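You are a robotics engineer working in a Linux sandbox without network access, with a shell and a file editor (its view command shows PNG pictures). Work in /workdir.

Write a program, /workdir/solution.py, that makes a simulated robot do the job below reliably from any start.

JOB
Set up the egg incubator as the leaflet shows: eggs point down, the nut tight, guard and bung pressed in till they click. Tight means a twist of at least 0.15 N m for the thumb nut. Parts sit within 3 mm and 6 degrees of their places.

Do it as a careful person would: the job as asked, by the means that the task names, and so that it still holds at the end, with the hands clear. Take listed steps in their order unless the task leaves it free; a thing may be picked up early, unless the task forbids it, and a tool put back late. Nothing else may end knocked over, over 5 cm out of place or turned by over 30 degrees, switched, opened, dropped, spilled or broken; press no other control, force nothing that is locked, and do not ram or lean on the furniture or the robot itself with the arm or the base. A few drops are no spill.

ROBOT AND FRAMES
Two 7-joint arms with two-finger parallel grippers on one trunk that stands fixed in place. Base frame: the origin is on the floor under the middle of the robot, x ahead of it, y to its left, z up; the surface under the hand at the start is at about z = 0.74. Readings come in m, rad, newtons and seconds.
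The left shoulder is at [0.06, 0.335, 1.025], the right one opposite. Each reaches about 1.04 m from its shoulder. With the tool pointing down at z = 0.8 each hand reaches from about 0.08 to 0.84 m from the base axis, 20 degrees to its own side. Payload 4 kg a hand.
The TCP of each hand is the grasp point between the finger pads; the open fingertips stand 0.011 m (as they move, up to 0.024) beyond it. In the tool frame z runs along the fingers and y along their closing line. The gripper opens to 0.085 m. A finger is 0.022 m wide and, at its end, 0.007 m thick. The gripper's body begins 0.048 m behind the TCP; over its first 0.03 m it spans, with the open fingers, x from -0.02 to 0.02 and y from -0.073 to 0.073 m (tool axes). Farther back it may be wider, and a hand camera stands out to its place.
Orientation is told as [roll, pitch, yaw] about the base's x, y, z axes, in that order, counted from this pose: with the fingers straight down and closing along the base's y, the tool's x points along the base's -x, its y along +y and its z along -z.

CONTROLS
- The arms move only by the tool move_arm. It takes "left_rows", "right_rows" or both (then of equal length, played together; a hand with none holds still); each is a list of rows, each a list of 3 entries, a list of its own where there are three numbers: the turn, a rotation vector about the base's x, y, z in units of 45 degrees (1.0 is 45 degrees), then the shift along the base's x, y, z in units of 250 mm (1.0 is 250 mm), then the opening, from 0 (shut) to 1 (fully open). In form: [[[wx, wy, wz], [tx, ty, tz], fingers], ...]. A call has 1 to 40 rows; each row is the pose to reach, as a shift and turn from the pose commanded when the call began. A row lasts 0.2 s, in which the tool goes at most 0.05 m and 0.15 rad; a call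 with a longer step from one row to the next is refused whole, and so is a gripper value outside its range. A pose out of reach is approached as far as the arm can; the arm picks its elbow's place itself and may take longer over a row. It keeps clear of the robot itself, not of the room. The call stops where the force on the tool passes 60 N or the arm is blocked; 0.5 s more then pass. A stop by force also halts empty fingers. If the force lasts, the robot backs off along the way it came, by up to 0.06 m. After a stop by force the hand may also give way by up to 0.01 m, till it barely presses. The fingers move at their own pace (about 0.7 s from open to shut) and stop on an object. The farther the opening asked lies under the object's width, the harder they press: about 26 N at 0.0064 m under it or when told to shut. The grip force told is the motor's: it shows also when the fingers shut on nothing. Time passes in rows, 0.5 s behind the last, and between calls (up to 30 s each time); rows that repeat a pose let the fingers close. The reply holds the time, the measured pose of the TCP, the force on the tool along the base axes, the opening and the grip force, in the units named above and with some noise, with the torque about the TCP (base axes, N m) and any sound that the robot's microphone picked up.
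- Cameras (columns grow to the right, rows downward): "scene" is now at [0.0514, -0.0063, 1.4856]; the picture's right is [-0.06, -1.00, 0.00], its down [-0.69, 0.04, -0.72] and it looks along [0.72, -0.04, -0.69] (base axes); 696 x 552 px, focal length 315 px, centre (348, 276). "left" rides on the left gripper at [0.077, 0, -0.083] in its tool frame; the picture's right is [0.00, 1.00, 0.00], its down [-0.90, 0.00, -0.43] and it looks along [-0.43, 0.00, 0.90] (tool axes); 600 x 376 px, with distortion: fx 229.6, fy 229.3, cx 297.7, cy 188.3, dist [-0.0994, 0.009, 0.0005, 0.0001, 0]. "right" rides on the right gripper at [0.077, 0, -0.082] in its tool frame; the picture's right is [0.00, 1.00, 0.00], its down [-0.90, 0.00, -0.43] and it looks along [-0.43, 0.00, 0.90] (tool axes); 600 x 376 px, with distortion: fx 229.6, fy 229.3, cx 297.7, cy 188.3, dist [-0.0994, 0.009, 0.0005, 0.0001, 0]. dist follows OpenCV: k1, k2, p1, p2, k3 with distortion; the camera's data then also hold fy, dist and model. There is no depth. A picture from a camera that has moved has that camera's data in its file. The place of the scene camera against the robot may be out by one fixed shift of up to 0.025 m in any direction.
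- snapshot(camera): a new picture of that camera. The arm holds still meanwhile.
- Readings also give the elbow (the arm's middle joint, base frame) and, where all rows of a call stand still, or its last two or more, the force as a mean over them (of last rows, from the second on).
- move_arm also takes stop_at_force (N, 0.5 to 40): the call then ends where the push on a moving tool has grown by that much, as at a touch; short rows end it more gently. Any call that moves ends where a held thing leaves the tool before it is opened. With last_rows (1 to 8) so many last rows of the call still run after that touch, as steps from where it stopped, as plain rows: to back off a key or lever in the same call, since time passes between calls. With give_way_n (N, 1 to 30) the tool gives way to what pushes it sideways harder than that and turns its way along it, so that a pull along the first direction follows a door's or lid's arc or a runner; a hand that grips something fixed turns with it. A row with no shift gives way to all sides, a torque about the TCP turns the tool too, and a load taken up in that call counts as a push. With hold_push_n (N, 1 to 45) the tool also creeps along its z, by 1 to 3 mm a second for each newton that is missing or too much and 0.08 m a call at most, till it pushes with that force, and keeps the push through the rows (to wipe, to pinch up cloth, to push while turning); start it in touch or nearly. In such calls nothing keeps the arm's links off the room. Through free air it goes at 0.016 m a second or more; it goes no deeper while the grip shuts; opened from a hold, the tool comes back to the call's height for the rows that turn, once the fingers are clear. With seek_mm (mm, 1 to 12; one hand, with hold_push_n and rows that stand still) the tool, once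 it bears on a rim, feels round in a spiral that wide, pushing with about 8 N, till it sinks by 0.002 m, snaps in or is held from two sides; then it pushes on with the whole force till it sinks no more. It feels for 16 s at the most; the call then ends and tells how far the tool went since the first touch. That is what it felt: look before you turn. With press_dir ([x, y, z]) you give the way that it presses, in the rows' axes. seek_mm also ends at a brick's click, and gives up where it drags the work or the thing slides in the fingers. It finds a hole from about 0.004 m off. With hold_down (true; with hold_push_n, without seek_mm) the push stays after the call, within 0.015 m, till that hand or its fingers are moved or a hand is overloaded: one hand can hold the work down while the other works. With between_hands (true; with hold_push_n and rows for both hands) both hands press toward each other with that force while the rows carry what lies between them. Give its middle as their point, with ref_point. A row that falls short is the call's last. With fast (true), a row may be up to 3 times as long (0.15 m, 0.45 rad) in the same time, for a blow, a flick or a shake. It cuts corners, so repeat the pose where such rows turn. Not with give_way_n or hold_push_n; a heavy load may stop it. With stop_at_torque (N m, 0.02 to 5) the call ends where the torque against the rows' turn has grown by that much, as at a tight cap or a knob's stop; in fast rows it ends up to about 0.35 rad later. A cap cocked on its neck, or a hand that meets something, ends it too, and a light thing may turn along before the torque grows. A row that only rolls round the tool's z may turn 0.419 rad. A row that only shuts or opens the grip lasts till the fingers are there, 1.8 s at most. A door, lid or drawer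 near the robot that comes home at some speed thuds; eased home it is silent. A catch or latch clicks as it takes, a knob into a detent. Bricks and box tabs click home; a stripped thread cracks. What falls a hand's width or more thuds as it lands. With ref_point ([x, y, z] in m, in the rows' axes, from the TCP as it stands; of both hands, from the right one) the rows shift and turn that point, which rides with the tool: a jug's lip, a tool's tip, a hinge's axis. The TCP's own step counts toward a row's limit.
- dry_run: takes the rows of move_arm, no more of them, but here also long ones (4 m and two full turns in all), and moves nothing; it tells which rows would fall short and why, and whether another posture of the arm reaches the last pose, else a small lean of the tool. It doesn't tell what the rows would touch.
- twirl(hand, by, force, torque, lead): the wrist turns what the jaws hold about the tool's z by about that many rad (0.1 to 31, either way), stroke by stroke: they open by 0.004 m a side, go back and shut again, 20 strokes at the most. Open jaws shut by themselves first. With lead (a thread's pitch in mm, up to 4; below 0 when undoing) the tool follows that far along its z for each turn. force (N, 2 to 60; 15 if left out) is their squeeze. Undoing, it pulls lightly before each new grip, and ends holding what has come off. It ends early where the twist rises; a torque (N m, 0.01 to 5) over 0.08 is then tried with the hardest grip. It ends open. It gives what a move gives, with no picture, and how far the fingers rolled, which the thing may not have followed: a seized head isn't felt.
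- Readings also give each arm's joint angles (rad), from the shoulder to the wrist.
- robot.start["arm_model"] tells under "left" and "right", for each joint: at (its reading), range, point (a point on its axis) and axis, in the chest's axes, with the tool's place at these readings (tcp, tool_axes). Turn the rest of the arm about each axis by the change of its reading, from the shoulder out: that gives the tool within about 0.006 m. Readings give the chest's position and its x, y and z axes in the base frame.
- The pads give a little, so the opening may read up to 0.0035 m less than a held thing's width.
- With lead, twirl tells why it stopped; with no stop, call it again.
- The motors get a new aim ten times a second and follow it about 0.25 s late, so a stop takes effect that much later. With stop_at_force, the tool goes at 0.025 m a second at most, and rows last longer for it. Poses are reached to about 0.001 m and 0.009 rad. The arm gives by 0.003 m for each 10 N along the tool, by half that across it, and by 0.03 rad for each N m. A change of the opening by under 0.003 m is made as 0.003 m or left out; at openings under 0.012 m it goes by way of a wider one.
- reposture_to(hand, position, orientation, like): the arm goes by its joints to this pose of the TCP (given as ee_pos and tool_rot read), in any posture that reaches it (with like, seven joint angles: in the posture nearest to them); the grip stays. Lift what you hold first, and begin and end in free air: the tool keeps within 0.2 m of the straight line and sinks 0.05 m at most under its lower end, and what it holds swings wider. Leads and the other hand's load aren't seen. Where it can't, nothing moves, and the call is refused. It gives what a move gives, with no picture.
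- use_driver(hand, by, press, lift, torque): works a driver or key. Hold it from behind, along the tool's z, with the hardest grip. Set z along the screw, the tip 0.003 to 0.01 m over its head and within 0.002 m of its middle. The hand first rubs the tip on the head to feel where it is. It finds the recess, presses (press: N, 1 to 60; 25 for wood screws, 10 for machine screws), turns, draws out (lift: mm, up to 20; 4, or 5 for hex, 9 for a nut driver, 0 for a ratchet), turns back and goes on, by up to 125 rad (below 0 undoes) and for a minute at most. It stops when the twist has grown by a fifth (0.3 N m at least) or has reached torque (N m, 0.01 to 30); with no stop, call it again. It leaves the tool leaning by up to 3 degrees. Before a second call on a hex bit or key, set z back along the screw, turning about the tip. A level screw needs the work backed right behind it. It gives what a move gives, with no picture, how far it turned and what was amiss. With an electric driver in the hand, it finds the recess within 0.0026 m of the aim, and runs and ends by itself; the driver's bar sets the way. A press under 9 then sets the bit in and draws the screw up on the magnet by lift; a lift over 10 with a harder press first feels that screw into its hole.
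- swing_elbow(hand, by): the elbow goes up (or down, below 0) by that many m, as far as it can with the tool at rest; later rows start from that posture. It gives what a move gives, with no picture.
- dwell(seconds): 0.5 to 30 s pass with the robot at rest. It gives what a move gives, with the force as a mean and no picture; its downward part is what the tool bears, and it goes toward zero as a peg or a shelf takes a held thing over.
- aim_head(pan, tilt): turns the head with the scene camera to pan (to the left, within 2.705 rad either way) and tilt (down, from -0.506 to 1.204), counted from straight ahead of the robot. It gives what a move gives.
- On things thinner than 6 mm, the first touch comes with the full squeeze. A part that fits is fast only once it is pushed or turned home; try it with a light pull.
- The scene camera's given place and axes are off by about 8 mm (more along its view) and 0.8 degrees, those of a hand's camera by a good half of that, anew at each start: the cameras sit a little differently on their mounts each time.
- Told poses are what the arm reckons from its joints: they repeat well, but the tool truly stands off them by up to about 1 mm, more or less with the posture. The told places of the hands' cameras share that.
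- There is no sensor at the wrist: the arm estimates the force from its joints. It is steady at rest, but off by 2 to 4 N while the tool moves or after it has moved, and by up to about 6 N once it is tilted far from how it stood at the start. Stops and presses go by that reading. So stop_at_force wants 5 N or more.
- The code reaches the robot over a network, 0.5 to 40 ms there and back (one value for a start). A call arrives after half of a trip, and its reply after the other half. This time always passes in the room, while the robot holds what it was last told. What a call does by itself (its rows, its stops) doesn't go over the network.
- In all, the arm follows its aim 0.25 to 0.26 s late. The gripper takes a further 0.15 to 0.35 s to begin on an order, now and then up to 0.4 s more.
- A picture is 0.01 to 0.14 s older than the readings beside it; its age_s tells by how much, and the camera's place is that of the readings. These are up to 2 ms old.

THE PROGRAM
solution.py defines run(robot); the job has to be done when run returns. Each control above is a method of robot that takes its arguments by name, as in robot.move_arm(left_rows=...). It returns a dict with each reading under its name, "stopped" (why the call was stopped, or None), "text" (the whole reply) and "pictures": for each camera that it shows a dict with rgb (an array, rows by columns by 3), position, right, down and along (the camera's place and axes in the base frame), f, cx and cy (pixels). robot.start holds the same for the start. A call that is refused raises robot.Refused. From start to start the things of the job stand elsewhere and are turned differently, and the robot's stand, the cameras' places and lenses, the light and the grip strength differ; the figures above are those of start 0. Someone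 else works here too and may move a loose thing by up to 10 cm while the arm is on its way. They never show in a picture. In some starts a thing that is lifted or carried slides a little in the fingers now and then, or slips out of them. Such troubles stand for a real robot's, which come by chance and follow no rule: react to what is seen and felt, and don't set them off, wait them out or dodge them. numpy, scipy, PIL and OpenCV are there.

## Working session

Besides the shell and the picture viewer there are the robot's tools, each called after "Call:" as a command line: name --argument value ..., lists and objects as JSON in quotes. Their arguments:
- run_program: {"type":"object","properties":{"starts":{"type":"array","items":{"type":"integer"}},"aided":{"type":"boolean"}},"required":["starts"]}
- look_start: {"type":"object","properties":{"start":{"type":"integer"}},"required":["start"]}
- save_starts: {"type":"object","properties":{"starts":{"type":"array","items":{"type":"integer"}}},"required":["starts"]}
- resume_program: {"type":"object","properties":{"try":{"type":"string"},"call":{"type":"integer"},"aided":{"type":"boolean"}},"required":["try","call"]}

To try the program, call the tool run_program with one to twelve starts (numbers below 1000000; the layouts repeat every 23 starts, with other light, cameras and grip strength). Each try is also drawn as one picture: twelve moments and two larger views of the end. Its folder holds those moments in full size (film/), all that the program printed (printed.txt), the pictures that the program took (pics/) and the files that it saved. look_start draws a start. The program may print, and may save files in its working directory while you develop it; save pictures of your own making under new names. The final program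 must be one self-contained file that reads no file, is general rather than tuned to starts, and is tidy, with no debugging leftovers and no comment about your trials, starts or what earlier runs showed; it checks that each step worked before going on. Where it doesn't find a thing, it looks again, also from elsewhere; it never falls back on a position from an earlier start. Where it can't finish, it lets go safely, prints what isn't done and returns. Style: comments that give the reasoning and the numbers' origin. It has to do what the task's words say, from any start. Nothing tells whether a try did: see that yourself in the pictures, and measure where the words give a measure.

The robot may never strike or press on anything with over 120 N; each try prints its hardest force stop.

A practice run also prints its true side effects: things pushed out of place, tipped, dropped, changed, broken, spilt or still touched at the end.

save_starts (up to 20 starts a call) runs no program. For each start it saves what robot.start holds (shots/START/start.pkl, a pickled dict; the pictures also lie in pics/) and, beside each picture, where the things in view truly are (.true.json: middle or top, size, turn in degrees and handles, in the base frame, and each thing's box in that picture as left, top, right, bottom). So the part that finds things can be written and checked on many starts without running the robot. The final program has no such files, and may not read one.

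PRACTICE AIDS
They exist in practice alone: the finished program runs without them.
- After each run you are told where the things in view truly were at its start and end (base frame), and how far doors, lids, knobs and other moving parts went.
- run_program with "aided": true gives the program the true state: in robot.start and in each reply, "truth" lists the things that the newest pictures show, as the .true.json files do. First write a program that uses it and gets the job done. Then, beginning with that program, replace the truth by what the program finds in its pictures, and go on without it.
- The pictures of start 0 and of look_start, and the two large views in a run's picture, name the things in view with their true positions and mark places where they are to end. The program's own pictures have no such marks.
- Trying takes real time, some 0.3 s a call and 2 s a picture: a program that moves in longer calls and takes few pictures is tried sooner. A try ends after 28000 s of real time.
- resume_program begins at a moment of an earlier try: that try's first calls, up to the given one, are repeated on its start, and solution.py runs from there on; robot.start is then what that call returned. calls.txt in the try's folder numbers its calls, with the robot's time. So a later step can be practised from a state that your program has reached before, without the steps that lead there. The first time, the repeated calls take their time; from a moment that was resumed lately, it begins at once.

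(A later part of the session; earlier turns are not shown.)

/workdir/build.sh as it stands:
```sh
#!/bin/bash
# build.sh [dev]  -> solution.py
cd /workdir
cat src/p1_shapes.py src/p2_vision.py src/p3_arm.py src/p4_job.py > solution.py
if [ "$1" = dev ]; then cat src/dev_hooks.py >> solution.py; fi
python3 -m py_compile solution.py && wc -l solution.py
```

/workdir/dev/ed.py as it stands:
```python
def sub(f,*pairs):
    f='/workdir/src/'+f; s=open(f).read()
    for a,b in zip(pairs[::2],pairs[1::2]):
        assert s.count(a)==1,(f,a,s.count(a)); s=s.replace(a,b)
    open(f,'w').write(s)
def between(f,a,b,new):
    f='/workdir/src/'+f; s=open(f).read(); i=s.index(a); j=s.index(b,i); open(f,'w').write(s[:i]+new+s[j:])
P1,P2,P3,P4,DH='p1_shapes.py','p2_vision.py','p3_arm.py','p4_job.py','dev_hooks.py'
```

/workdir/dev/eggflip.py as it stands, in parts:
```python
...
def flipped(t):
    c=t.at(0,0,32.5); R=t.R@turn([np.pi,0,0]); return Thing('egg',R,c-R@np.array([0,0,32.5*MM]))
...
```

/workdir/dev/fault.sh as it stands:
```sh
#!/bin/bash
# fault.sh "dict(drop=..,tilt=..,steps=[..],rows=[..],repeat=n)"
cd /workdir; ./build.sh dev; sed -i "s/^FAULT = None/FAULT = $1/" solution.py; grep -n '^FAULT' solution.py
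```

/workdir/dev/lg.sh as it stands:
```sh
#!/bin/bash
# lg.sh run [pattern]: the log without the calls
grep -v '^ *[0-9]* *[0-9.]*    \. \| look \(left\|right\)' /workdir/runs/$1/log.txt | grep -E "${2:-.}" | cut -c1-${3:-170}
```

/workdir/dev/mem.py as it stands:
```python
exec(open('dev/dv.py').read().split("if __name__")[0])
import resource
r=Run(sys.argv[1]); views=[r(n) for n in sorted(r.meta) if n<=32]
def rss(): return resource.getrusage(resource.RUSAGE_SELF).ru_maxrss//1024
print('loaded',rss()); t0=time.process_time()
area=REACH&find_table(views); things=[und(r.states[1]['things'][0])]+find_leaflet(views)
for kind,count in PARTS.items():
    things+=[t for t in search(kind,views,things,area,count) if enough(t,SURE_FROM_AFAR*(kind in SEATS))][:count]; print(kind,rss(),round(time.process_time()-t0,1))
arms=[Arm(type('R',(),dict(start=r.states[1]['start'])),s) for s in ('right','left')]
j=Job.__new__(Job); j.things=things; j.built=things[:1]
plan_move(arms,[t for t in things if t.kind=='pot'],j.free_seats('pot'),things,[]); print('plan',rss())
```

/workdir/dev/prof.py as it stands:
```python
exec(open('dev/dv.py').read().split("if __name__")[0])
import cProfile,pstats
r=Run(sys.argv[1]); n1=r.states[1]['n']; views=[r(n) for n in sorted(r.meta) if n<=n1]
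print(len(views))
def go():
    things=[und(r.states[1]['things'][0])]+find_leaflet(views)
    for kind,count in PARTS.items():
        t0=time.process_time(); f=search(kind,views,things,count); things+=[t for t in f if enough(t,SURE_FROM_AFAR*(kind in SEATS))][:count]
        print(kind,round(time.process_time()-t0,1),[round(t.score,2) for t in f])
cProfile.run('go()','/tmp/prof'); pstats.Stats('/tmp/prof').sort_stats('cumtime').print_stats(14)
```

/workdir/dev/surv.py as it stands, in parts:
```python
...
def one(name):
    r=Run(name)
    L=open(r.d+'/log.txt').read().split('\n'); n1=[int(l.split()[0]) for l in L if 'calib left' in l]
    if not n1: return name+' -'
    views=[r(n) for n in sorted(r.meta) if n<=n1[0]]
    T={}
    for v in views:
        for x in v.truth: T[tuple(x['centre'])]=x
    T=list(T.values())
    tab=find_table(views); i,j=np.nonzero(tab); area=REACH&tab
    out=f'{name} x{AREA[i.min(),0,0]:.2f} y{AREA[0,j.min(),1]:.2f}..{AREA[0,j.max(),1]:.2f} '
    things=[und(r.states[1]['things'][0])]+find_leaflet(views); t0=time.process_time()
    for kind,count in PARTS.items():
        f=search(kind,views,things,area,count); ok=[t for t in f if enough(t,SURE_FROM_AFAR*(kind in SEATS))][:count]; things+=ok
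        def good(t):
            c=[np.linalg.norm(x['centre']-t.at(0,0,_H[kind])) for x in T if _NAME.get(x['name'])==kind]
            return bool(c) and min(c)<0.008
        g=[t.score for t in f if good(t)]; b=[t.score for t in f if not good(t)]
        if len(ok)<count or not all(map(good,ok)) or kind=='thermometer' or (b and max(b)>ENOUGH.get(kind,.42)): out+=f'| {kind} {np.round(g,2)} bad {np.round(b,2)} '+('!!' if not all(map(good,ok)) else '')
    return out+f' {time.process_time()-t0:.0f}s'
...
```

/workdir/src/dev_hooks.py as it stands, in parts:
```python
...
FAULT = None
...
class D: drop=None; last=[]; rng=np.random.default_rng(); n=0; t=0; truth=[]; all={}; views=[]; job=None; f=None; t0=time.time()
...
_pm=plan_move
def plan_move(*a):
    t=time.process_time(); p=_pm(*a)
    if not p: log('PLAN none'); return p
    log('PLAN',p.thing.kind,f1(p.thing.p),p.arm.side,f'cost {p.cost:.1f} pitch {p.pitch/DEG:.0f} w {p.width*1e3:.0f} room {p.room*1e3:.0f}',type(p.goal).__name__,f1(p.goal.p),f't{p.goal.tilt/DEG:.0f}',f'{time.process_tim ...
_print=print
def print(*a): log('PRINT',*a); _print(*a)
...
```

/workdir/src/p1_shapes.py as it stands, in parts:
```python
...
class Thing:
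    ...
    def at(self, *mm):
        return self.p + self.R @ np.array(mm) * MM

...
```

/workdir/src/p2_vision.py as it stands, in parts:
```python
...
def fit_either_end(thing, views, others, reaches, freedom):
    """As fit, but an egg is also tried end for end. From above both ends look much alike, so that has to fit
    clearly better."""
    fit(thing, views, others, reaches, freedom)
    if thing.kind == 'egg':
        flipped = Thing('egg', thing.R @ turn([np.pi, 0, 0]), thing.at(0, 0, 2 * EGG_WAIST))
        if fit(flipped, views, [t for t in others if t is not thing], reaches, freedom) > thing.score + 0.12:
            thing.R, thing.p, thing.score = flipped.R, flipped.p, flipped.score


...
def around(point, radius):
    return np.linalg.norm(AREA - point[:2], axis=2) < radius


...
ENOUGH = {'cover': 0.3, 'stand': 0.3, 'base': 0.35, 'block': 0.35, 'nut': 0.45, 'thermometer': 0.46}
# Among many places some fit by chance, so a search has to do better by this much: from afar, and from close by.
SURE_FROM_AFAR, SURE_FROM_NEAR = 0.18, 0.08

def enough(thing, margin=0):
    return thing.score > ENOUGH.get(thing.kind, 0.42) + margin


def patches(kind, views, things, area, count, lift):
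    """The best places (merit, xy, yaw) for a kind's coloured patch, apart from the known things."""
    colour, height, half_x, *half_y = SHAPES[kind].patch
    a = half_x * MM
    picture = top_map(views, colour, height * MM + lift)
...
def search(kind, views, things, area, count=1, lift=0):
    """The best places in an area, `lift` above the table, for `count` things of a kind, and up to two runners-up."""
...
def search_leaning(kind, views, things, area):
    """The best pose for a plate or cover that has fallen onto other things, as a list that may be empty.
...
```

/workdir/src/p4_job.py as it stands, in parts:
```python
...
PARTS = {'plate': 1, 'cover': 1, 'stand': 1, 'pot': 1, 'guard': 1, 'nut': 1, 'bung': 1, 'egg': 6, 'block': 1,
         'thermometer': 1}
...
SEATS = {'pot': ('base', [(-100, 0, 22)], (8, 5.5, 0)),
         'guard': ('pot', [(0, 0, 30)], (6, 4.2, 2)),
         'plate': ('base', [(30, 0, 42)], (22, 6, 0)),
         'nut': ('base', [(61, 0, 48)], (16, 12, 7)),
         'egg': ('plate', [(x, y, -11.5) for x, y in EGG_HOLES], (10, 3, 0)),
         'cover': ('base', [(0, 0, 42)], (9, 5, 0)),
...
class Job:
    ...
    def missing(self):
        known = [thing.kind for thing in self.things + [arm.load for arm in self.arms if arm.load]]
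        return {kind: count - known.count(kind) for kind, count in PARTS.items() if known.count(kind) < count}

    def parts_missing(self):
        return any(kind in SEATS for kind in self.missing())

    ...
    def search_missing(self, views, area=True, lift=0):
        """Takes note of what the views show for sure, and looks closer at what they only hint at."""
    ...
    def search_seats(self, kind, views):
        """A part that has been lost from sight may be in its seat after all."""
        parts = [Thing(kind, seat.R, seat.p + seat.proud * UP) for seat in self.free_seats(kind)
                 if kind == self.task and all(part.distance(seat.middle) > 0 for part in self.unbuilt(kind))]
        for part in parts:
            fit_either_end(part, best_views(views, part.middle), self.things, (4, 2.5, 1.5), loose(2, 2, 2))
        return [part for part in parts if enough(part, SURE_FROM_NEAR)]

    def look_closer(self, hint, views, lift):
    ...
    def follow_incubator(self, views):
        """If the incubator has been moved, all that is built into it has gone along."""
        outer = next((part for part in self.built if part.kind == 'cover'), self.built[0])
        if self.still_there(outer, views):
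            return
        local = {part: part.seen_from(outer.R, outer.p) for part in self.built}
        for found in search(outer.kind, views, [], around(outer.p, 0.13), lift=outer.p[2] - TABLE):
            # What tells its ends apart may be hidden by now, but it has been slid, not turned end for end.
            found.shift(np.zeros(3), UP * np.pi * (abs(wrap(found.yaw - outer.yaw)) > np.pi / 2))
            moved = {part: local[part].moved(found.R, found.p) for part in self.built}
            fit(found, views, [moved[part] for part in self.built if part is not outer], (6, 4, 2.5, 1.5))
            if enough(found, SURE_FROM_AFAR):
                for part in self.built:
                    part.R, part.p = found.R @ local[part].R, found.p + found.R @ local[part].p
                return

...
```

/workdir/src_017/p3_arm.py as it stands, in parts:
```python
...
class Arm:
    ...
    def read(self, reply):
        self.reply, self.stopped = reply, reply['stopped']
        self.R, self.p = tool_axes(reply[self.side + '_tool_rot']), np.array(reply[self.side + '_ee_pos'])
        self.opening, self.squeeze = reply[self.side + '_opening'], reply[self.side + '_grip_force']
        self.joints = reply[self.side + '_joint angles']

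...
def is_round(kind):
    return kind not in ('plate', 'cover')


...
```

View /workdir/pics/m1.png

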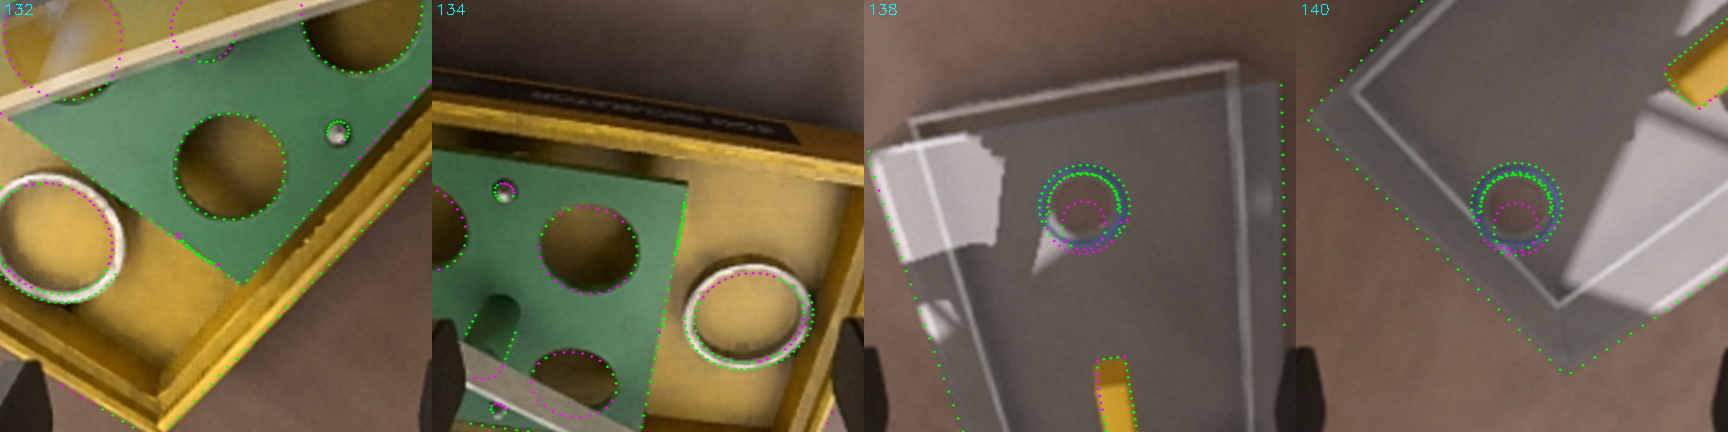

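```bash
cd /workdir && grep -n "def search_missing" -A95 src/p4_job.py | sed -n 1,125p
```

```text
127:    def search_missing(self, views, area=True, lift=0):
128-        """Takes note of what the views show for sure, and looks closer at what they only hint at."""
129-        hints = []
130-        for kind, count in self.missing().items():
131-            found = self.search_seats(kind, views) + search(kind, views, self.things, self.area & area, count, lift)
132-            if kind == self.task and not is_round(kind) and not lift and not any(t.score > 0.65 for t in found):
133-                found = sorted(found + search_leaning(kind, views, self.things, self.area & area), key=lambda t: -t.score)
134-            # How a thing lies, if it doesn't stand upright, shows only from close by.
135-            self.things += [t for t in found if enough(t, SURE_FROM_AFAR * (kind in SEATS)) and t.tilt < 0.5][:count]
136-            hints += [t for t in found if kind in SEATS and t not in self.things and enough(t, -0.12)]
137-        for hint in hints:
138-            if hint.kind in self.missing():
139-                self.look_closer(hint, views, lift)
140-
141-    def search_seats(self, kind, views):
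142-        """A part that has been lost from sight may be in its seat after all."""
143-        parts = [Thing(kind, seat.R, seat.p + seat.proud * UP) for seat in self.free_seats(kind)
144-                 if kind == self.task and all(part.distance(seat.middle) > 0 for part in self.unbuilt(kind))]
145-        for part in parts:
146-            fit_either_end(part, best_views(views, part.middle), self.things, (4, 2.5, 1.5), loose(2, 2, 2))
147-        return [part for part in parts if enough(part, SURE_FROM_NEAR)]
148-
149-    def look_closer(self, hint, views, lift):
150-        views = self.views_of(hint.middle, hint.middle[2] - TABLE + 0.1) + best_views(views, hint.middle, 1)
151-        area = self.area & around(hint.middle, hint.shape.radius + 0.02)
152-        found = self.search_seats(hint.kind, views) + search(hint.kind, views, self.things, area, 1, lift)
153-        # A thing that has fallen may lean on another, but that has to fit clearly better.
154-        leaning = [fit_leaning(thing, views, self.things) for thing in found[:1] + [hint]]
155-        best = max(found[:1] + leaning, key=lambda thing: thing.score - 0.12 * (thing in leaning))
156-        if enough(best, SURE_FROM_NEAR):
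157-            self.things.append(best)
158-
159-    def survey(self):
160-        views = []
161-        for arm in self.arms:
162-            base, seen = self.calibrate(arm)
163-            views += seen
164-        self.built, self.things, self.area = [base], [base] + find_leaflet(views), REACH & find_table(views)
165-        self.search_missing(views)
166-        self.search_table(views)
167-
168-    def search_table(self, views):
169-        twist = next(self.twists)
170-        for arm in sorted(self.arms, key=lambda arm: arm.parked):
171-            if self.parts_missing():
172-                views = views + self.sweep(arm, twist)
173-                self.search_missing(views)
174-
175-    def search_tops(self, point):
176-        """A part that isn't on the table may have fallen onto something near the point."""
177-        for thing in [t for t in self.things if t.kind in TOPS and np.linalg.norm(t.middle - point) < 0.3]:
178-            if self.parts_missing():
179-                lift = thing.p[2] + TOPS[thing.kind] * MM - TABLE
180-                views = self.views_of(thing.middle, lift + 0.14)
181-                self.search_missing(views, around(thing.middle, thing.shape.radius), lift)
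182-
183-    def refitted(self, thing, views, freedom=None):
184-        """The thing as these views show it, or None if it isn't within a few millimetres of where it was."""
185-        others, trials = [t for t in self.things if t is not thing], [thing.copy() for _ in range(3)]
186-        rate(trials[0], views, others)
187-        if trials[0].seen < 0.1:
188-            return trials[0]        # nothing speaks against it
189-        # A wide search finds it farther off, a narrow one isn't led astray by other edges.
190-        fit(trials[1], views, others, (6, 4, 2.5, 1.5), freedom)
191-        fit(trials[2], views, others, (2.5, 1.5, 1.5), freedom)
192-        best = max(trials[1:], key=lambda trial: trial.evidence)
193-        return best if enough(best) and np.linalg.norm(best.middle - thing.middle) < 6 * MM else None
194-
195-    def still_there(self, thing, views, freedom=None):
196-        """Tells whether the views show the thing where it was, and if so takes its exact place from them."""
197-        trial = self.refitted(thing, views, freedom)
198-        if trial:
199-            thing.R, thing.p, thing.score = trial.R, trial.p, trial.score
200-        return trial is not None
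201-
202-    def look_around(self, point):
203-        """After a surprise: checks what lies round a point, forgets what has gone, and looks for what is missing."""
204-        arm, views = self.nearer_arm(point), []
205-        for twist in (110, 0, -110):
206-            views.append(self.view_from(arm, point, 0.2, twist))
207-            if len(views) < 2:
208-                continue
209-            for thing in [t for t in self.things if t.shape.outlines and t not in self.built]:
210-                rate(thing, views, self.things)
211-                if thing.seen > 0.25 and np.linalg.norm(thing.middle - point) < 0.25 \
212-                        and not self.still_there(thing, best_views(views, thing.middle)):
213-                    self.things.remove(thing)
214-            self.follow_incubator(views)
215-            self.search_missing(views, around(point, 0.33))
216-            if not self.parts_missing():
217-                return
218-        self.search_tops(point)
219-        self.search_table(views)
220-
221-    def follow_incubator(self, views):
222-        """If the incubator has been moved, all that is built into it has gone along."""
```

```bash
cd /workdir && python3 - <<'E'
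exec(open('dev/ed.py').read())
between(P4,'    def search_missing(self','    def search_seats','''    def search_missing(self, views, area=True, kinds=PARTS, lift=0):
        """Takes note of what the views show for sure, and looks closer at what they only hint at."""
        hints, area = [], self.area & area
        for kind, count in self.missing().items():
            if kind not in kinds:
                continue
            found = self.search_seats(kind, views) + search(kind, views, self.things, area, count, lift)
            if kind == self.task and not is_round(kind) and not any(t.score > 0.65 for t in found):
                found = sorted(found + search_leaning(kind, views, self.things, area), key=lambda t: -t.score)
            # How a thing lies, if it doesn't stand upright, shows only from close by.
            self.things += [t for t in found if sure(t, FROM_AFAR * (kind in SEATS)) and t.tilt < 0.5][:count]
            hints += [t for t in found if kind in SEATS and t not in self.things and enough(t, -0.12)]
        for hint in hints:
            if hint.kind in self.missing():
                self.look_closer(hint, views, lift)

''')
sub(P4,"        if enough(best, SURE_FROM_NEAR):","        if sure(best, FROM_NEAR):",
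"enough(part, SURE_FROM_NEAR)","enough(part, FROM_NEAR)","enough(found, SURE_FROM_AFAR)","enough(found, FROM_AFAR)",
'''        """A part that isn't on the table may have fallen onto something near the point."""''',
'''        """If the part in work isn't on the table, it may have fallen onto something near the point."""''',
'''            if self.parts_missing():
                lift =''','''            if self.task in self.missing() and is_round(self.task):
                lift =''',
"around(thing.middle, thing.shape.radius), lift)","around(thing.middle, thing.shape.radius), [self.task], lift)",
'''            if len(views) < 2:
                continue
''','''            if len(views) < 2:
                continue
            if not is_round(self.task):     # a fallen plate or cover hides things that haven't moved
                self.search_missing(views, around(point, 0.33), [self.task])
''')
sub(P2,"SURE_FROM_AFAR, SURE_FROM_NEAR = 0.18, 0.08","FROM_AFAR, FROM_NEAR = 0.18, 0.08",
'''    return thing.score > ENOUGH.get(thing.kind, 0.42) + margin
''','''    return thing.score > ENOUGH.get(thing.kind, 0.42) + margin


def sure(thing, margin):
    """Whether a search has found the thing; a mere sliver of outline fits any edge."""
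    return enough(thing, margin) and thing.seen > 0.3
''',"        thing.R, thing.p, thing.score = flipped.R, flipped.p, flipped.score","        vars(thing).update(vars(flipped))")
E
grep -n "vars(thing)" -B3 src/p2_vision.py; sed -i 's/enough(t,SURE_FROM_AFAR/sure(t,FROM_AFAR/' dev/surv.py dev/mem.py dev/prof.py; sed -i 's/or kind==.thermometer. or/or min([t.seen for t in ok]+[1])<0.4 or/; s/{np.round(g,2)} bad/{np.round(g,2)} seen {np.round([t.seen for t in f],2)} bad/' dev/surv.py; python3 dev/surv.py '01[678]_*' 2>&1 | tail -25
```

```text
295-    if thing.kind == 'egg':
296-        flipped = Thing('egg', thing.R @ turn([np.pi, 0, 0]), thing.at(0, 0, 2 * EGG_WAIST))
297-        if fit(flipped, views, [t for t in others if t is not thing], reaches, freedom) > thing.score + 0.12:
298:            vars(thing).update(vars(flipped))
016_start12 x0.22 y-0.75..0.45  12s
016_start14 x0.22 y-0.60..0.60  12s
016_start16 x0.22 y-0.65..0.55  11s
016_start19 x0.22 y-0.70..0.50 | plate [0.53] seen [0.96] bad [] | thermometer [0.54] seen [0.12 0.84 0.18] bad [0.57 0.49]  13s
016_start20 x0.21 y-0.70..0.50  12s
016_start21 x0.22 y-0.65..0.55  13s
016_start22 x0.22 y-0.75..0.45  12s
016_start3 x0.27 y-0.70..0.50 | bung [0.58] seen [0.71] bad []  14s
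017_start12 x0.22 y-0.75..0.45  12s
017_start22 x0.22 y-0.75..0.45  12s
017_start24 x0.22 y-0.55..0.65  13s
017_start27 x0.22 y-0.65..0.55  12s
017_start30 x0.22 y-0.70..0.50  13s
017_start38 x0.20 y-0.65..0.55  13s
018_start0 x0.22 y-0.60..0.60  12s
018_start13 x0.22 y-0.75..0.45  12s
018_start15 x0.22 y-0.65..0.55  12s
018_start18 x0.22 y-0.65..0.55  11s
018_start2 x0.22 y-0.70..0.50  11s
018_start3 x0.27 y-0.70..0.50  10s
018_start8 x0.22 y-0.75..0.45  10s
```

```bash
cd /workdir && python3 - <<'E'
exec(open('dev/ed.py').read())
sub(DH,"    t=time.process_time(); p=_pm(*a)\n","""    t=time.process_time(); p=_pm(*a)
    if FAULT and a[1][0].kind in FAULT.get('draw',()) and ('draw',D.step) not in D.last:
        D.last.append(('draw',D.step)); a[1].sort(key=lambda t:-t.tilt); p=None
""")
E
dev/fault.sh "dict(drop=0,tilt=0,steps=[0,3,5,11,12,13],draw=('egg','thermometer','bung'))"
```

```text
2004 solution.py
1872:FAULT = dict(drop=0,tilt=0,steps=[0,3,5,11,12,13],draw=('egg','thermometer','bung'))
```

Call:
run_program --starts '[8,12,38,9]' --aided true

```text
start 8: the program ran to its end; ended at 457 s after 248 calls; force stops 0; side effects: none; picture: runs/019_start8/film.png
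truly, at the start (base frame, m): incubator base middle [0.478, -0.119, 0.772], turned -178.0 degrees; water pot middle [0.705, -0.029, 0.758], turned 35.0 degrees; egg plate middle [0.397, -0.396, 0.757], turned 132.0 degrees; hatching egg middle [0.711, -0.638, 0.76], turned 152.0 degrees; hatching egg middle [0.718, -0.133, 0.768], turned -50.0 degrees; hatching egg middle [0.645, -0.645, 0.768], turned 152.0 degrees; hatching egg middle [0.765, -0.568, 0.759], turned -147.0 degrees; hatching egg middle [0.676, -0.261, 0.768], turned 64.0 degrees; hatching egg middle [0.826, -0.48, 0.768], turned -70.0 degrees; incubator cover middle [0.655, 0.259, 0.784], turned -35.0 degrees; thermometer middle [0.601, -0.283, 0.755], turned 35.0 degrees; pot guard middle [0.742, 0.043, 0.752], turned 90.0 degrees; thumb nut middle [0.575, 0.029, 0.751], turned -116.0 degrees; filler bung middle [0.783, -0.267, 0.75], turned 39.0 degrees; egg stand middle [0.71, -0.425, 0.755], turned -90.0 degrees; thermometer block middle [0.64, -0.575, 0.755], turned -90.0 degrees
truly, at the end (base frame, m): incubator base middle [0.478, -0.119, 0.772], turned -178.0 degrees; water pot middle [0.705, -0.029, 0.758], turned 35.0 degrees; egg plate middle [0.448, -0.121, 0.799], turned -178.0 degrees; hatching egg middle [0.714, -0.646, 0.759], turned 150.0 degrees; hatching egg middle [0.718, -0.133, 0.768], turned -50.0 degrees; hatching egg middle [0.645, -0.645, 0.768], turned 152.0 degrees; hatching egg middle [0.45, -0.153, 0.798], turned 89.0 degrees; hatching egg middle [0.676, -0.261, 0.768], turned 64.0 degrees; hatching egg middle [0.826, -0.48, 0.768], turned -70.0 degrees; incubator cover middle [0.477, -0.118, 0.826], turned -178.0 degrees; thermometer middle [0.382, -0.122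, 0.839], turned -177.0 degrees; pot guard middle [0.742, 0.043, 0.752], turned 90.0 degrees; thumb nut middle [0.575, 0.029, 0.751], turned -116.0 degrees; filler bung middle [0.577, -0.114, 0.854], turned 72.0 degrees; thermometer block middle [0.64, -0.575, 0.755], turned -90.0 degrees
Setback: the thermometer is not between the fingers.
done sim 453 cpu 51 real 423

start 12: the program ran to its end; ended at 429 s after 236 calls; force stops 0; side effects: none; picture: runs/019_start12/film.png
truly, at the start (base frame, m): incubator base middle [0.586, -0.143, 0.772], turned -90.0 degrees; water pot middle [0.449, -0.095, 0.758], turned -106.0 degrees; egg plate middle [0.454, -0.483, 0.757], turned 13.0 degrees; hatching egg middle [0.765, -0.069, 0.768], turned -136.0 degrees; hatching egg middle [0.711, -0.559, 0.768], turned 42.0 degrees; hatching egg middle [0.814, -0.474, 0.768], turned 1.0 degrees; hatching egg middle [0.462, -0.322, 0.768], turned -180.0 degrees; hatching egg middle [0.623, -0.428, 0.768], turned -118.0 degrees; hatching egg middle [0.816, -0.541, 0.768], turned -44.0 degrees; incubator cover middle [0.69, 0.218, 0.784], turned -172.0 degrees; thermometer middle [0.602, -0.555, 0.755], turned -33.0 degrees; pot guard middle [0.744, -0.191, 0.752], turned -37.0 degrees; thumb nut middle [0.746, -0.263, 0.751], turned 72.0 degrees; filler bung middle [0.48, 0.041, 0.75], turned 149.0 degrees; egg stand middle [0.71, -0.425, 0.755], turned -90.0 degrees
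truly, at the end (base frame, m): incubator base middle [0.586, -0.144, 0.772], turned -90.0 degrees; water pot middle [0.449, -0.095, 0.758], turned -106.0 degrees; egg plate middle [0.587, -0.174, 0.799], turned -90.0 degrees; hatching egg middle [0.765, -0.069, 0.768], turned -136.0 degrees; hatching egg middle [0.711, -0.559, 0.768], turned 42.0 degrees; hatching egg middle [0.814, -0.474, 0.768], turned 1.0 degrees; hatching egg middle [0.555, -0.174, 0.798], turned 136.0 degrees; hatching egg middle [0.623, -0.428, 0.768], turned -118.0 degrees; hatching egg middle [0.816, -0.541, 0.768], turned -44.0 degrees; incubator cover middle [0.585, -0.144, 0.826], turned -90.0 degrees; thermometer middle [0.586, -0.239, 0.839], turned -77.0 degrees; pot guard middle [0.744, -0.191, 0.752], turned -37.0 degrees; thumb nut middle [0.746, -0.263, 0.751], turned 72.0 degrees; filler bung middle [0.585, -0.044, 0.854], turned 74.0 degrees; thermometer block middle [0.64, -0.575, 0.755], turned -90.0 degrees
done sim 426 cpu 47 real 382

start 38: the program ran to its end; ended at 419 s after 223 calls; force stops 0; side effects: none; picture: runs/019_start38/film.png
truly, at the start (base frame, m): incubator base middle [0.673, -0.061, 0.772], turned 99.0 degrees; water pot middle [0.662, 0.139, 0.758], turned 165.0 degrees; egg plate middle [0.417, -0.339, 0.757], turned 173.0 degrees; hatching egg middle [0.507, -0.134, 0.768], turned 164.0 degrees; hatching egg middle [0.832, -0.32, 0.768], turned 65.0 degrees; hatching egg middle [0.748, -0.394, 0.78], turned -86.0 degrees; hatching egg middle [0.428, -0.166, 0.768], turned 12.0 degrees; hatching egg middle [0.536, -0.464, 0.768], turned -169.0 degrees; hatching egg middle [0.734, -0.498, 0.768], turned -151.0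 degrees; incubator cover middle [0.673, 0.366, 0.784], turned -132.0 degrees; thermometer middle [0.925, -0.371, 0.755], turned 34.0 degrees; pot guard middle [0.509, -0.021, 0.752], turned -36.0 degrees; thumb nut middle [0.422, 0.157, 0.751], turned -56.0 degrees; filler bung middle [0.504, 0.133, 0.75], turned 12.0 degrees; egg stand middle [0.712, -0.334, 0.755], turned -86.0 degrees; thermometer block middle [0.64, -0.475, 0.755], turned -90.0 degrees
truly, at the end (base frame, m): incubator base middle [0.673, -0.061, 0.772], turned 99.0 degrees; water pot middle [0.662, 0.139, 0.758], turned 165.0 degrees; egg plate middle [0.669, -0.031, 0.799], turned 99.0 degrees; hatching egg middle [0.507, -0.134, 0.768], turned 164.0 degrees; hatching egg middle [0.832, -0.32, 0.768], turned 65.0 degrees; hatching egg middle [0.748, -0.394, 0.78], turned -86.0 degrees; hatching egg middle [0.428, -0.166, 0.768], turned 12.0 degrees; hatching egg middle [0.701, -0.026, 0.798], turned 54.0 degrees; hatching egg middle [0.734, -0.498, 0.768], turned -151.0 degrees; incubator cover middle [0.674, -0.062, 0.826], turned 99.0 degrees; thermometer middle [0.66, 0.032, 0.839], turned -52.0 degrees; pot guard middle [0.509, -0.021, 0.752], turned -36.0 degrees; thumb nut middle [0.422, 0.157, 0.751], turned -56.0 degrees; filler bung middle [0.689, -0.161, 0.854], turned 6.0 degrees; thermometer block middle [0.64, -0.475, 0.755], turned -90.0 degrees
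Setback: neither hand reaches the thermometer.
done sim 414 cpu 40 real 376

start 9: the program ran to its end; ended at 437 s after 233 calls; force stops 0; side effects: none; picture: runs/019_start9/film.png
truly, at the start (base frame, m): incubator base middle [0.675, -0.109, 0.772], turned -169.0 degrees; water pot middle [0.456, 0.01, 0.758], turned 73.0 degrees; egg plate middle [0.508, -0.365, 0.757], turned 14.0 degrees; hatching egg middle [0.668, -0.309, 0.768], turned -168.0 degrees; hatching egg middle [0.792, -0.375, 0.78], turned -90.0 degrees; hatching egg middle [0.767, -0.509, 0.768], turned 100.0 degrees; hatching egg middle [0.81, -0.228, 0.759], turned 3.0 degrees; hatching egg middle [0.665, -0.593, 0.768], turned -74.0 degrees; hatching egg middle [0.761, -0.587, 0.768], turned 109.0 degrees; incubator cover middle [0.705, 0.257, 0.784], turned 173.0 degrees; thermometer middle [0.609, -0.519, 0.755], turned -117.0 degrees; pot guard middle [0.377, -0.02, 0.752], turned 112.0 degrees; thumb nut middle [0.593, 0.031, 0.751], turned -131.0 degrees; filler bung middle [0.533, 0.086, 0.75], turned 93.0 degrees; egg stand middle [0.76, -0.375, 0.755], turned -90.0 degrees
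truly, at the end (base frame, m): incubator base middle [0.675, -0.109, 0.772], turned -169.0 degrees; water pot middle [0.456, 0.01, 0.758], turned 73.0 degrees; egg plate middle [0.646, -0.114, 0.799], turned -169.0 degrees; hatching egg middle [0.668, -0.309, 0.768], turned -168.0 degrees; hatching egg middle [0.792, -0.375, 0.78], turned -90.0 degrees; hatching egg middle [0.767, -0.509, 0.768], turned 100.0 degrees; hatching egg middle [0.652, -0.146, 0.798], turned 41.0 degrees; hatching egg middle [0.665, -0.593, 0.768], turned -74.0 degrees; hatching egg middle [0.761, -0.587, 0.768], turned 109.0 degrees; incubator cover middle [0.675, -0.109, 0.826], turned -169.0 degrees; thermometer middle [0.582, -0.127, 0.839], turned -49.0 degrees; pot guard middle [0.377, -0.02, 0.752], turned 112.0 degrees; thumb nut middle [0.593, 0.031, 0.751], turned -131.0 degrees; filler bung middle [0.774, -0.09, 0.854], turned -18.0 degrees
done sim 434 cpu 48 real 393
```

```bash
cd /workdir && for s in 8 12 38 9; do echo == $s; grep -B1 -A1 "hold_push" runs/019_start$s/log.txt | cut -c1-150; dev/lg.sh 019_start$s 'DRAWN|LOST|PLAN (egg|therm|bung)|CLOSER|PRINT' 160; done
```

```text
== 8
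  73  142.3    . move_ r 12 {'stop_at_force': 5} (713.1,-645.6,805.5) (0.0,8.3,150.0) F (0.7,-0.6,1.7) op 0.0 35.1 q   stopped in row 10 (right hand):
  74  146.1    . move_ r 16 {'hold_push_n': 6} (736.0,-667.9,791.0) (-0.1,8.0,150.1) F (0.3,0.4,1.0) op 0.0 35.1 q (-0.3,1.4,1.1,0.5,-1.1,1.4,0.2)   
  75  147.8    . move_ r 6  (735.2,-668.5,861.5) (-0.1,8.0,150.1) F (1.3,-0.8,0.8) op 0.0 35.1 q    
--
 146  275.4    . move_ r 11 {'stop_at_force': 5} (785.3,-264.6,785.8) (0.1,16.1,-134.8) F (1.5,0.5,2.2) op 0.0 33.7 q   stopped in row 9 (right hand):
 147  279.1    . move_ r 16 {'hold_push_n': 6} (760.8,-255.8,785.4) (0.3,16.2,-135.3) F (2.8,-0.9,7.4) op 0.0 33.5 q (0.1,1.1,0.3,1.0,-0.6,0.9,1.1)   
 148  280.8    . move_ r 6  (757.6,-255.0,849.0) (-0.2,15.8,-135.3) F (-0.1,-0.6,-1.7) op 0.0 34.6 q    
--
 185  332.4    . move_ r 12 {'stop_at_force': 5} (610.9,-296.6,793.5) (-0.2,0.1,-150.0) F (1.2,-0.9,0.2) op 0.0 35.4 q   stopped in row 10 (right hand
 186  336.3    . move_ r 17 {'hold_push_n': 6} (594.6,-270.2,782.7) (-0.2,0.1,-150.0) F (1.8,-1.3,1.1) op 0.0 34.9 q (0.3,0.8,0.4,1.5,-0.4,0.8,0.7)   
 187  338.0    . move_ r 6  (595.2,-270.7,853.7) (-0.2,0.2,-150.0) F (0.8,-0.5,0.8) op 0.0 35.6 q    
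  38   79.4 CLOSER egg:0.82(758.5,-539.8,767.4) t102.0 err(-0.9,1.7,2.7) T79 -> egg:0.90(765.8,-539.6,754.8) t79.0 err(-0.2,1.2,1.1) T79
  43   92.9 CLOSER egg:0.78(728.8,-616.8,754.8) t79.0 err(-0.2,0.8,0.1) T79 -> egg:0.92(728.2,-616.5,754.8) t79.0 err(-0.1,0.5,0.1) T79
  47  101.2 CLOSER thermometer:0.75(587.6,-263.7,754.5) t90.0 err(-0.4,-0.2,-0.5) T90 -> thermometer:0.79(587.1,-264.1,754.5) t90.0 err(-0.3,-0.3,-0.5) T90
  83  163.9 CLOSER egg:0.85(726.6,-620.2,754.8) t79.0 err(0.5,1.5,1.1) T79 -> egg:0.88(726.5,-620.6,754.8) t79.0 err(0.5,1.0,1.1) T79
  83  163.9 DRAWN egg:0.89(728.3,-616.1,754.8) t79.0 err(-2.9,8.9,1.1) T79
  83  163.9 PLAN egg (765.4,-539.5,754.8) right cost 11.8 pitch 75 w 43 room 12 Thing (500.0,-370.6,754.8) t79 3.3s
  97  191.7 PLAN egg (500.0,-370.6,754.8) right cost 6.8 pitch 30 w 43 room 12 Seat (449.7,-152.2,771.0) t0 2.4s
 152  287.9 DRAWN bung:0.66(782.0,-267.1,740.0) t0.0 err(26.0,-9.1,0.0) T0
 152  287.9 PLAN bung (755.8,-257.6,740.0) right cost 1.0 pitch 7 w 27 room 12 Seat (577.6,-114.5,843.9) t0 0.5s
 195  355.1 CLOSER thermometer:0.77(585.6,-261.5,741.1) t68.0 err(-0.2,-1.0,-0.1) T69 -> thermometer:0.72(585.7,-261.8,741.1) t68.0 err(-0.1,-1.2,-0.1) T69
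 195  355.1 DRAWN thermometer:0.78(586.3,-264.9,754.5) t90.0 err(0.2,-6.8,4.5) T69
 195  355.1 PLAN thermometer (585.7,-261.8,741.1) right cost 9.2 pitch 45 w 30 room 12 Seat (382.4,-122.6,816.8) t0 0.2s
 201  365.2 refit [201] LOST thermometer:0.78(586.0,-260.8,741.1) t68.0 err(-0.0,-0.5,-0.1) T69 rate 0.55 moved 
 201  365.2 PRINT Setback: the thermometer is not between the fingers.
 210  384.7 CLOSER thermometer:0.73(585.4,-261.5,741.1) t68.0 err(-0.3,-0.9,-0.1) T69 -> thermometer:0.75(585.1,-261.8,741.1) t68.0 err(-0.4,-1.1,-0.1) T69
 210  384.7 PLAN thermometer (585.1,-261.8,741.1) right cost 10.5 pitch 82 w 30 room 12 Thing (480.0,-303.2,741.1) t68 1.8s
 224  411.5 PLAN thermometer (480.0,-303.2,741.1) right cost 5.0 pitch 22 w 30 room 12 Seat (382.4,-122.6,816.8) t0 0.2s
 247  452.9 PRINT done sim 453 cpu 51 real 423
== 12
  64  116.8    . move_ r 11 {'stop_at_force': 5} (461.0,-322.6,818.7) (-0.3,0.1,-150.0) F (2.7,-0.7,-0.1) op 0.0 26.4 q   stopped in row 10 (right han
  65  120.5    . move_ r 16 {'hold_push_n': 6} (439.8,-300.7,808.6) (0.2,0.1,-150.1) F (3.0,0.4,-0.4) op 0.0 26.6 q (-0.3,0.6,-0.6,2.0,0.6,0.6,-0.1)  
  66  122.2    . move_ r 6  (440.3,-301.0,878.6) (0.2,0.2,-150.1) F (4.1,2.6,-2.6) op 0.0 27.1 q    
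--
 161  279.4    . move_ l 11 {'stop_at_force': 5} (480.3,33.2,785.2) (0.0,8.0,90.0) F (0.9,0.1,1.1) op 0.0 23.1 q   stopped in row 9 (left hand): the f
 162  283.3    . move_ l 17 {'hold_push_n': 6} (455.7,18.4,785.0) (-0.2,8.0,90.0) F (2.1,0.2,6.3) op 0.0 22.7 q (0.3,0.8,-0.5,1.7,0.4,0.6,0.6)   
 163  285.0    . move_ l 6  (454.5,18.1,852.8) (0.0,8.0,90.0) F (-1.3,-0.1,-1.0) op 0.0 26.7 q    
--
 201  351.1    . move_ r 12 {'stop_at_force': 5} (584.6,-570.1,794.3) (-0.4,-7.9,180.0) F (4.4,0.3,0.3) op 0.0 23.3 q   stopped in row 10 (right hand)
 202  354.8    . move_ r 16 {'hold_push_n': 6} (552.1,-561.3,775.8) (0.2,-7.8,179.9) F (4.0,0.8,0.8) op 0.0 26.4 q (-0.8,1.1,-0.7,1.3,0.7,1.2,-0.1)   
 203  356.5    . move_ r 6  (552.5,-561.5,846.8) (0.2,-7.7,179.9) F (1.1,2.2,-0.8) op 0.0 25.9 q    
  37   74.0 CLOSER thermometer:0.73(612.7,-537.1,754.5) t90.0 err(-1.9,-1.9,-0.5) T90 -> thermometer:0.70(612.8,-535.8,754.5) t90.0 err(-1.7,-0.7,-0.5) T90
  74  137.2 CLOSER egg:0.90(460.9,-324.7,767.4) t102.0 err(-1.0,-0.4,-0.3) T102 -> egg:0.88(461.2,-324.9,767.4) t102.0 err(-0.7,-0.6,-0.3) T102
  74  137.2 DRAWN egg:0.90(461.1,-322.3,740.0) t0.0 err(17.1,-18.3,5.7) T102
  74  137.2 PLAN egg (461.2,-324.9,767.4) right cost 11.8 pitch -98 w 43 room 12 Thing (440.0,-429.4,754.8) t79 3.4s
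  88  166.2 PLAN egg (440.0,-429.4,754.8) right cost 6.4 pitch 30 w 43 room 12 Seat (617.3,-174.6,770.5) t0 1.5s
 113  206.7 PLAN egg (619.8,-174.3,770.4) right cost 3.0 pitch 0 w 43 room 12 Seat (553.8,-174.7,770.5) t0 0.4s
 167  292.3 DRAWN bung:0.68(480.0,40.8,740.0) t0.0 err(23.0,13.8,0.0) T0
 167  292.3 PLAN bung (457.2,26.7,740.0) left cost 0.9 pitch 0 w 27 room 12 Seat (584.5,-44.7,844.2) t0 0.5s
 207  363.8 refit [205, 207] LOST cover:0.61(584.8,-144.2,782.1) t0.0 err(-0.2,-0.2,0.1) T0 dy0.2 rate 0.36 moved 
 211  370.9 CLOSER thermometer:0.74(597.4,-528.1,754.5) t90.0 err(-2.1,-0.1,0.5) T90 -> thermometer:0.76(597.9,-528.3,754.5) t90.0 err(-1.6,-0.4,0.5) T90
 211  370.9 DRAWN thermometer:0.65(612.6,-535.9,754.5) t90.0 err(11.1,-6.8,0.5) T90
 211  370.9 PLAN thermometer (597.9,-528.3,754.5) right cost 10.2 pitch -38 w 30 room 12 Seat (585.1,-239.2,817.1) t0 0.2s
 235  425.9 PRINT done sim 426 cpu 47 real 382
== 38
  64  119.4    . move_ r 11 {'stop_at_force': 5} (535.3,-464.4,818.7) (-0.2,-0.2,-150.2) F (-1.1,-0.6,-1.3) op 0.0 26.2 q   stopped in row 11 (right h
  65  123.1    . move_ r 16 {'hold_push_n': 6} (535.7,-434.7,811.5) (0.1,-0.1,-150.2) F (-1.0,-0.2,-1.0) op 0.0 26.6 q (-0.4,0.7,-0.3,1.7,0.3,0.8,0.5)
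  66  124.9    . move_ r 6  (536.0,-435.0,881.8) (0.1,-0.1,-150.2) F (0.0,0.3,-2.3) op 0.0 26.8 q    
--
 125  229.7    . move_ l 11 {'stop_at_force': 5} (505.9,133.1,784.5) (0.3,-0.2,-150.2) F (-0.4,0.5,-0.1) op 0.0 26.8 q   stopped in row 7 (left hand):
 126  233.6    . move_ l 17 {'hold_push_n': 6} (507.3,103.4,784.4) (-0.1,0.2,-150.1) F (0.0,2.6,7.1) op 0.0 23.1 q (0.4,0.8,-0.2,1.6,0.2,0.7,-1.2)   
 127  235.3    . move_ l 6  (505.7,102.7,851.3) (-0.2,-0.1,-150.1) F (-1.2,0.5,0.3) op 0.0 26.9 q    
  37   75.8 CLOSER thermometer:0.63(913.1,-352.1,754.5) t90.0 err(0.2,-1.2,-0.5) T90 -> thermometer:0.69(913.5,-352.8,754.5) t90.0 err(1.2,-1.6,-0.5) T90
  74  138.9 CLOSER egg:0.87(535.8,-466.1,767.4) t102.0 err(-1.4,-1.1,-0.3) T102 -> egg:0.86(535.9,-466.1,767.4) t102.0 err(-1.4,-1.1,-0.3) T102
  74  138.9 DRAWN egg:0.87(535.1,-464.3,740.0) t0.0 err(-3.9,-26.3,5.7) T102
  74  138.9 PLAN egg (535.9,-466.1,767.4) right cost 10.8 pitch 52 w 43 room 12 Seat (700.5,-27.3,770.7) t0 1.7s
 132  245.2 DRAWN bung:0.78(505.5,132.8,740.0) t0.0 err(0.5,29.8,0.0) T0
 132  245.2 PLAN bung (506.1,102.7,740.0) right cost 1.4 pitch 0 w 27 room 12 Seat (690.5,-161.4,844.1) t0 0.4s
 160  291.6 PRINT Setback: neither hand reaches the thermometer.
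 165  302.3 PLAN thermometer (913.8,-352.6,754.5) right cost 18.0 pitch 0 w 14 room 12 Thing (331.9,-328.1,754.5) t90 1.0s
 180  334.9 PLAN thermometer (331.9,-328.1,754.5) left cost 7.0 pitch -45 w 30 room 12 Seat (658.7,30.8,816.6) t0 0.2s
 222  414.5 PRINT done sim 414 cpu 40 real 376
== 9
  69  130.3    . move_ r 12 {'stop_at_force': 5} (814.0,-221.4,806.3) (0.0,16.0,-165.0) F (-1.9,0.4,0.9) op 0.0 24.6 q   stopped in row 12 (right hand
  70  134.2    . move_ r 17 {'hold_push_n': 6} (786.3,-220.8,805.0) (0.1,16.3,-165.0) F (-1.3,0.4,4.6) op 0.0 24.9 q (-0.1,1.1,-0.7,0.9,0.7,1.0,-0.2) 
  71  135.9    . move_ r 6  (785.9,-220.7,870.0) (0.0,16.0,-165.0) F (-1.0,1.1,-0.8) op 0.0 24.7 q    
--
 142  261.5    . move_ l 12 {'stop_at_force': 5} (532.2,86.6,783.6) (0.2,0.2,-150.1) F (-0.2,-1.0,1.0) op 0.0 25.3 q   stopped in row 10 (left hand): 
 143  265.4    . move_ l 17 {'hold_push_n': 6} (526.4,58.3,783.6) (-0.1,0.0,-149.9) F (0.4,3.0,6.1) op 0.0 21.9 q (0.4,0.8,-0.1,1.5,0.1,0.8,-1.2)   
 144  267.1    . move_ l 6  (524.4,58.0,849.8) (-0.1,-0.2,-149.9) F (-0.2,-0.3,-0.3) op 0.0 25.6 q    
--
 183  330.4    . move_ r 11 {'stop_at_force': 5} (593.0,-511.5,793.6) (0.0,-0.1,-150.2) F (-0.1,0.8,1.0) op 0.0 21.7 q   stopped in row 8 (right hand)
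 184  334.2    . move_ r 16 {'hold_push_n': 6} (571.3,-490.0,786.4) (0.0,0.0,-149.7) F (-0.7,0.3,1.2) op 0.0 25.5 q (-0.7,1.0,-0.8,1.5,0.8,1.0,0.2)   
 185  335.9    . move_ r 6  (571.1,-490.7,856.8) (0.0,0.1,-149.8) F (0.2,1.1,0.2) op 0.0 25.7 q    
  37   72.7 CLOSER egg:0.84(813.1,-256.1,754.8) t79.0 err(0.0,-1.0,1.1) T79 -> egg:0.90(813.1,-256.1,754.8) t79.0 err(0.1,-1.1,1.1) T79
  42   86.2 CLOSER thermometer:0.72(628.7,-530.7,754.5) t90.0 err(-1.6,-1.6,-0.5) T90 -> thermometer:0.75(628.4,-529.7,754.5) t90.0 err(-1.7,-0.4,-0.5) T90
  79  153.0 CLOSER egg:0.92(815.5,-256.5,754.8) t79.0 err(0.3,-1.4,0.1) T79 -> egg:0.90(815.7,-256.2,754.8) t79.0 err(0.5,-1.0,0.1) T79
  79  153.0 DRAWN egg:0.88(812.8,-256.0,754.8) t79.0 err(-4.2,-1.0,0.1) T79
  79  153.0 PLAN egg (815.7,-256.2,754.8) right cost 11.4 pitch 82 w 43 room 12 Thing (520.0,-330.6,754.8) t79 2.2s
  94  187.6 PLAN egg (520.0,-330.6,754.8) right cost 6.3 pitch 30 w 43 room 12 Seat (652.5,-146.0,770.5) t0 1.3s
 149  276.9 DRAWN bung:0.75(532.1,86.8,740.0) t0.0 err(7.1,29.8,0.0) T0
 149  276.9 PLAN bung (525.7,58.1,740.0) right cost 2.7 pitch 15 w 27 room 12 Seat (774.5,-89.0,843.5) t0 0.3s
 193  348.8 CLOSER thermometer:0.68(582.4,-506.6,786.7) t180.0 err(-0.6,0.4,0.2) T180 -> thermometer:0.74(582.9,-507.1,786.7) t180.0 err(-0.1,-0.1,0.2) T180
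 193  348.8 DRAWN thermometer:0.75(628.2,-529.3,754.5) t90.0 err(24.1,-12.0,-8.5) T180
 193  348.8 PLAN thermometer (582.9,-507.1,786.7) right cost 17.2 pitch -128 w 3 room 12 Thing (520.0,-460.3,754.5) t90 1.4s
 208  382.6 PLAN thermometer (520.0,-460.3,754.5) right cost 7.3 pitch -38 w 30 room 12 Seat (582.0,-127.8,816.8) t0 0.2s
 232  433.6 PRINT done sim 434 cpu 48 real 393
```

```bash
cd /workdir && ls && cat build.sh && wc -l src/*.py && awk 'length>120{c++} END{print c+0, "long lines"}' src/p*.py && df -h . | tail -1 && free -m
```

```text
__pycache__
build.sh
dev
log.txt
pics
runs
shots
solution.py
src
src_013
src_014
src_017
start0
tab.py
#!/bin/bash
# build.sh [dev]  -> solution.py
cd /workdir
cat src/p1_shapes.py src/p2_vision.py src/p3_arm.py src/p4_job.py > solution.py
if [ "$1" = dev ]; then cat src/dev_hooks.py >> solution.py; fi
python3 -m py_compile solution.py && wc -l solution.py
   139 src/dev_hooks.py
   309 src/p1_shapes.py
   534 src/p2_vision.py
   421 src/p3_arm.py
   601 src/p4_job.py
  2004 total
5 long lines
/dev/vda        252G  4.0G   78G   5% /
               total        used        free      shared  buff/cache   available
Mem:            3984         340        3680          13         176        3644
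Swap:              0           0           0
```

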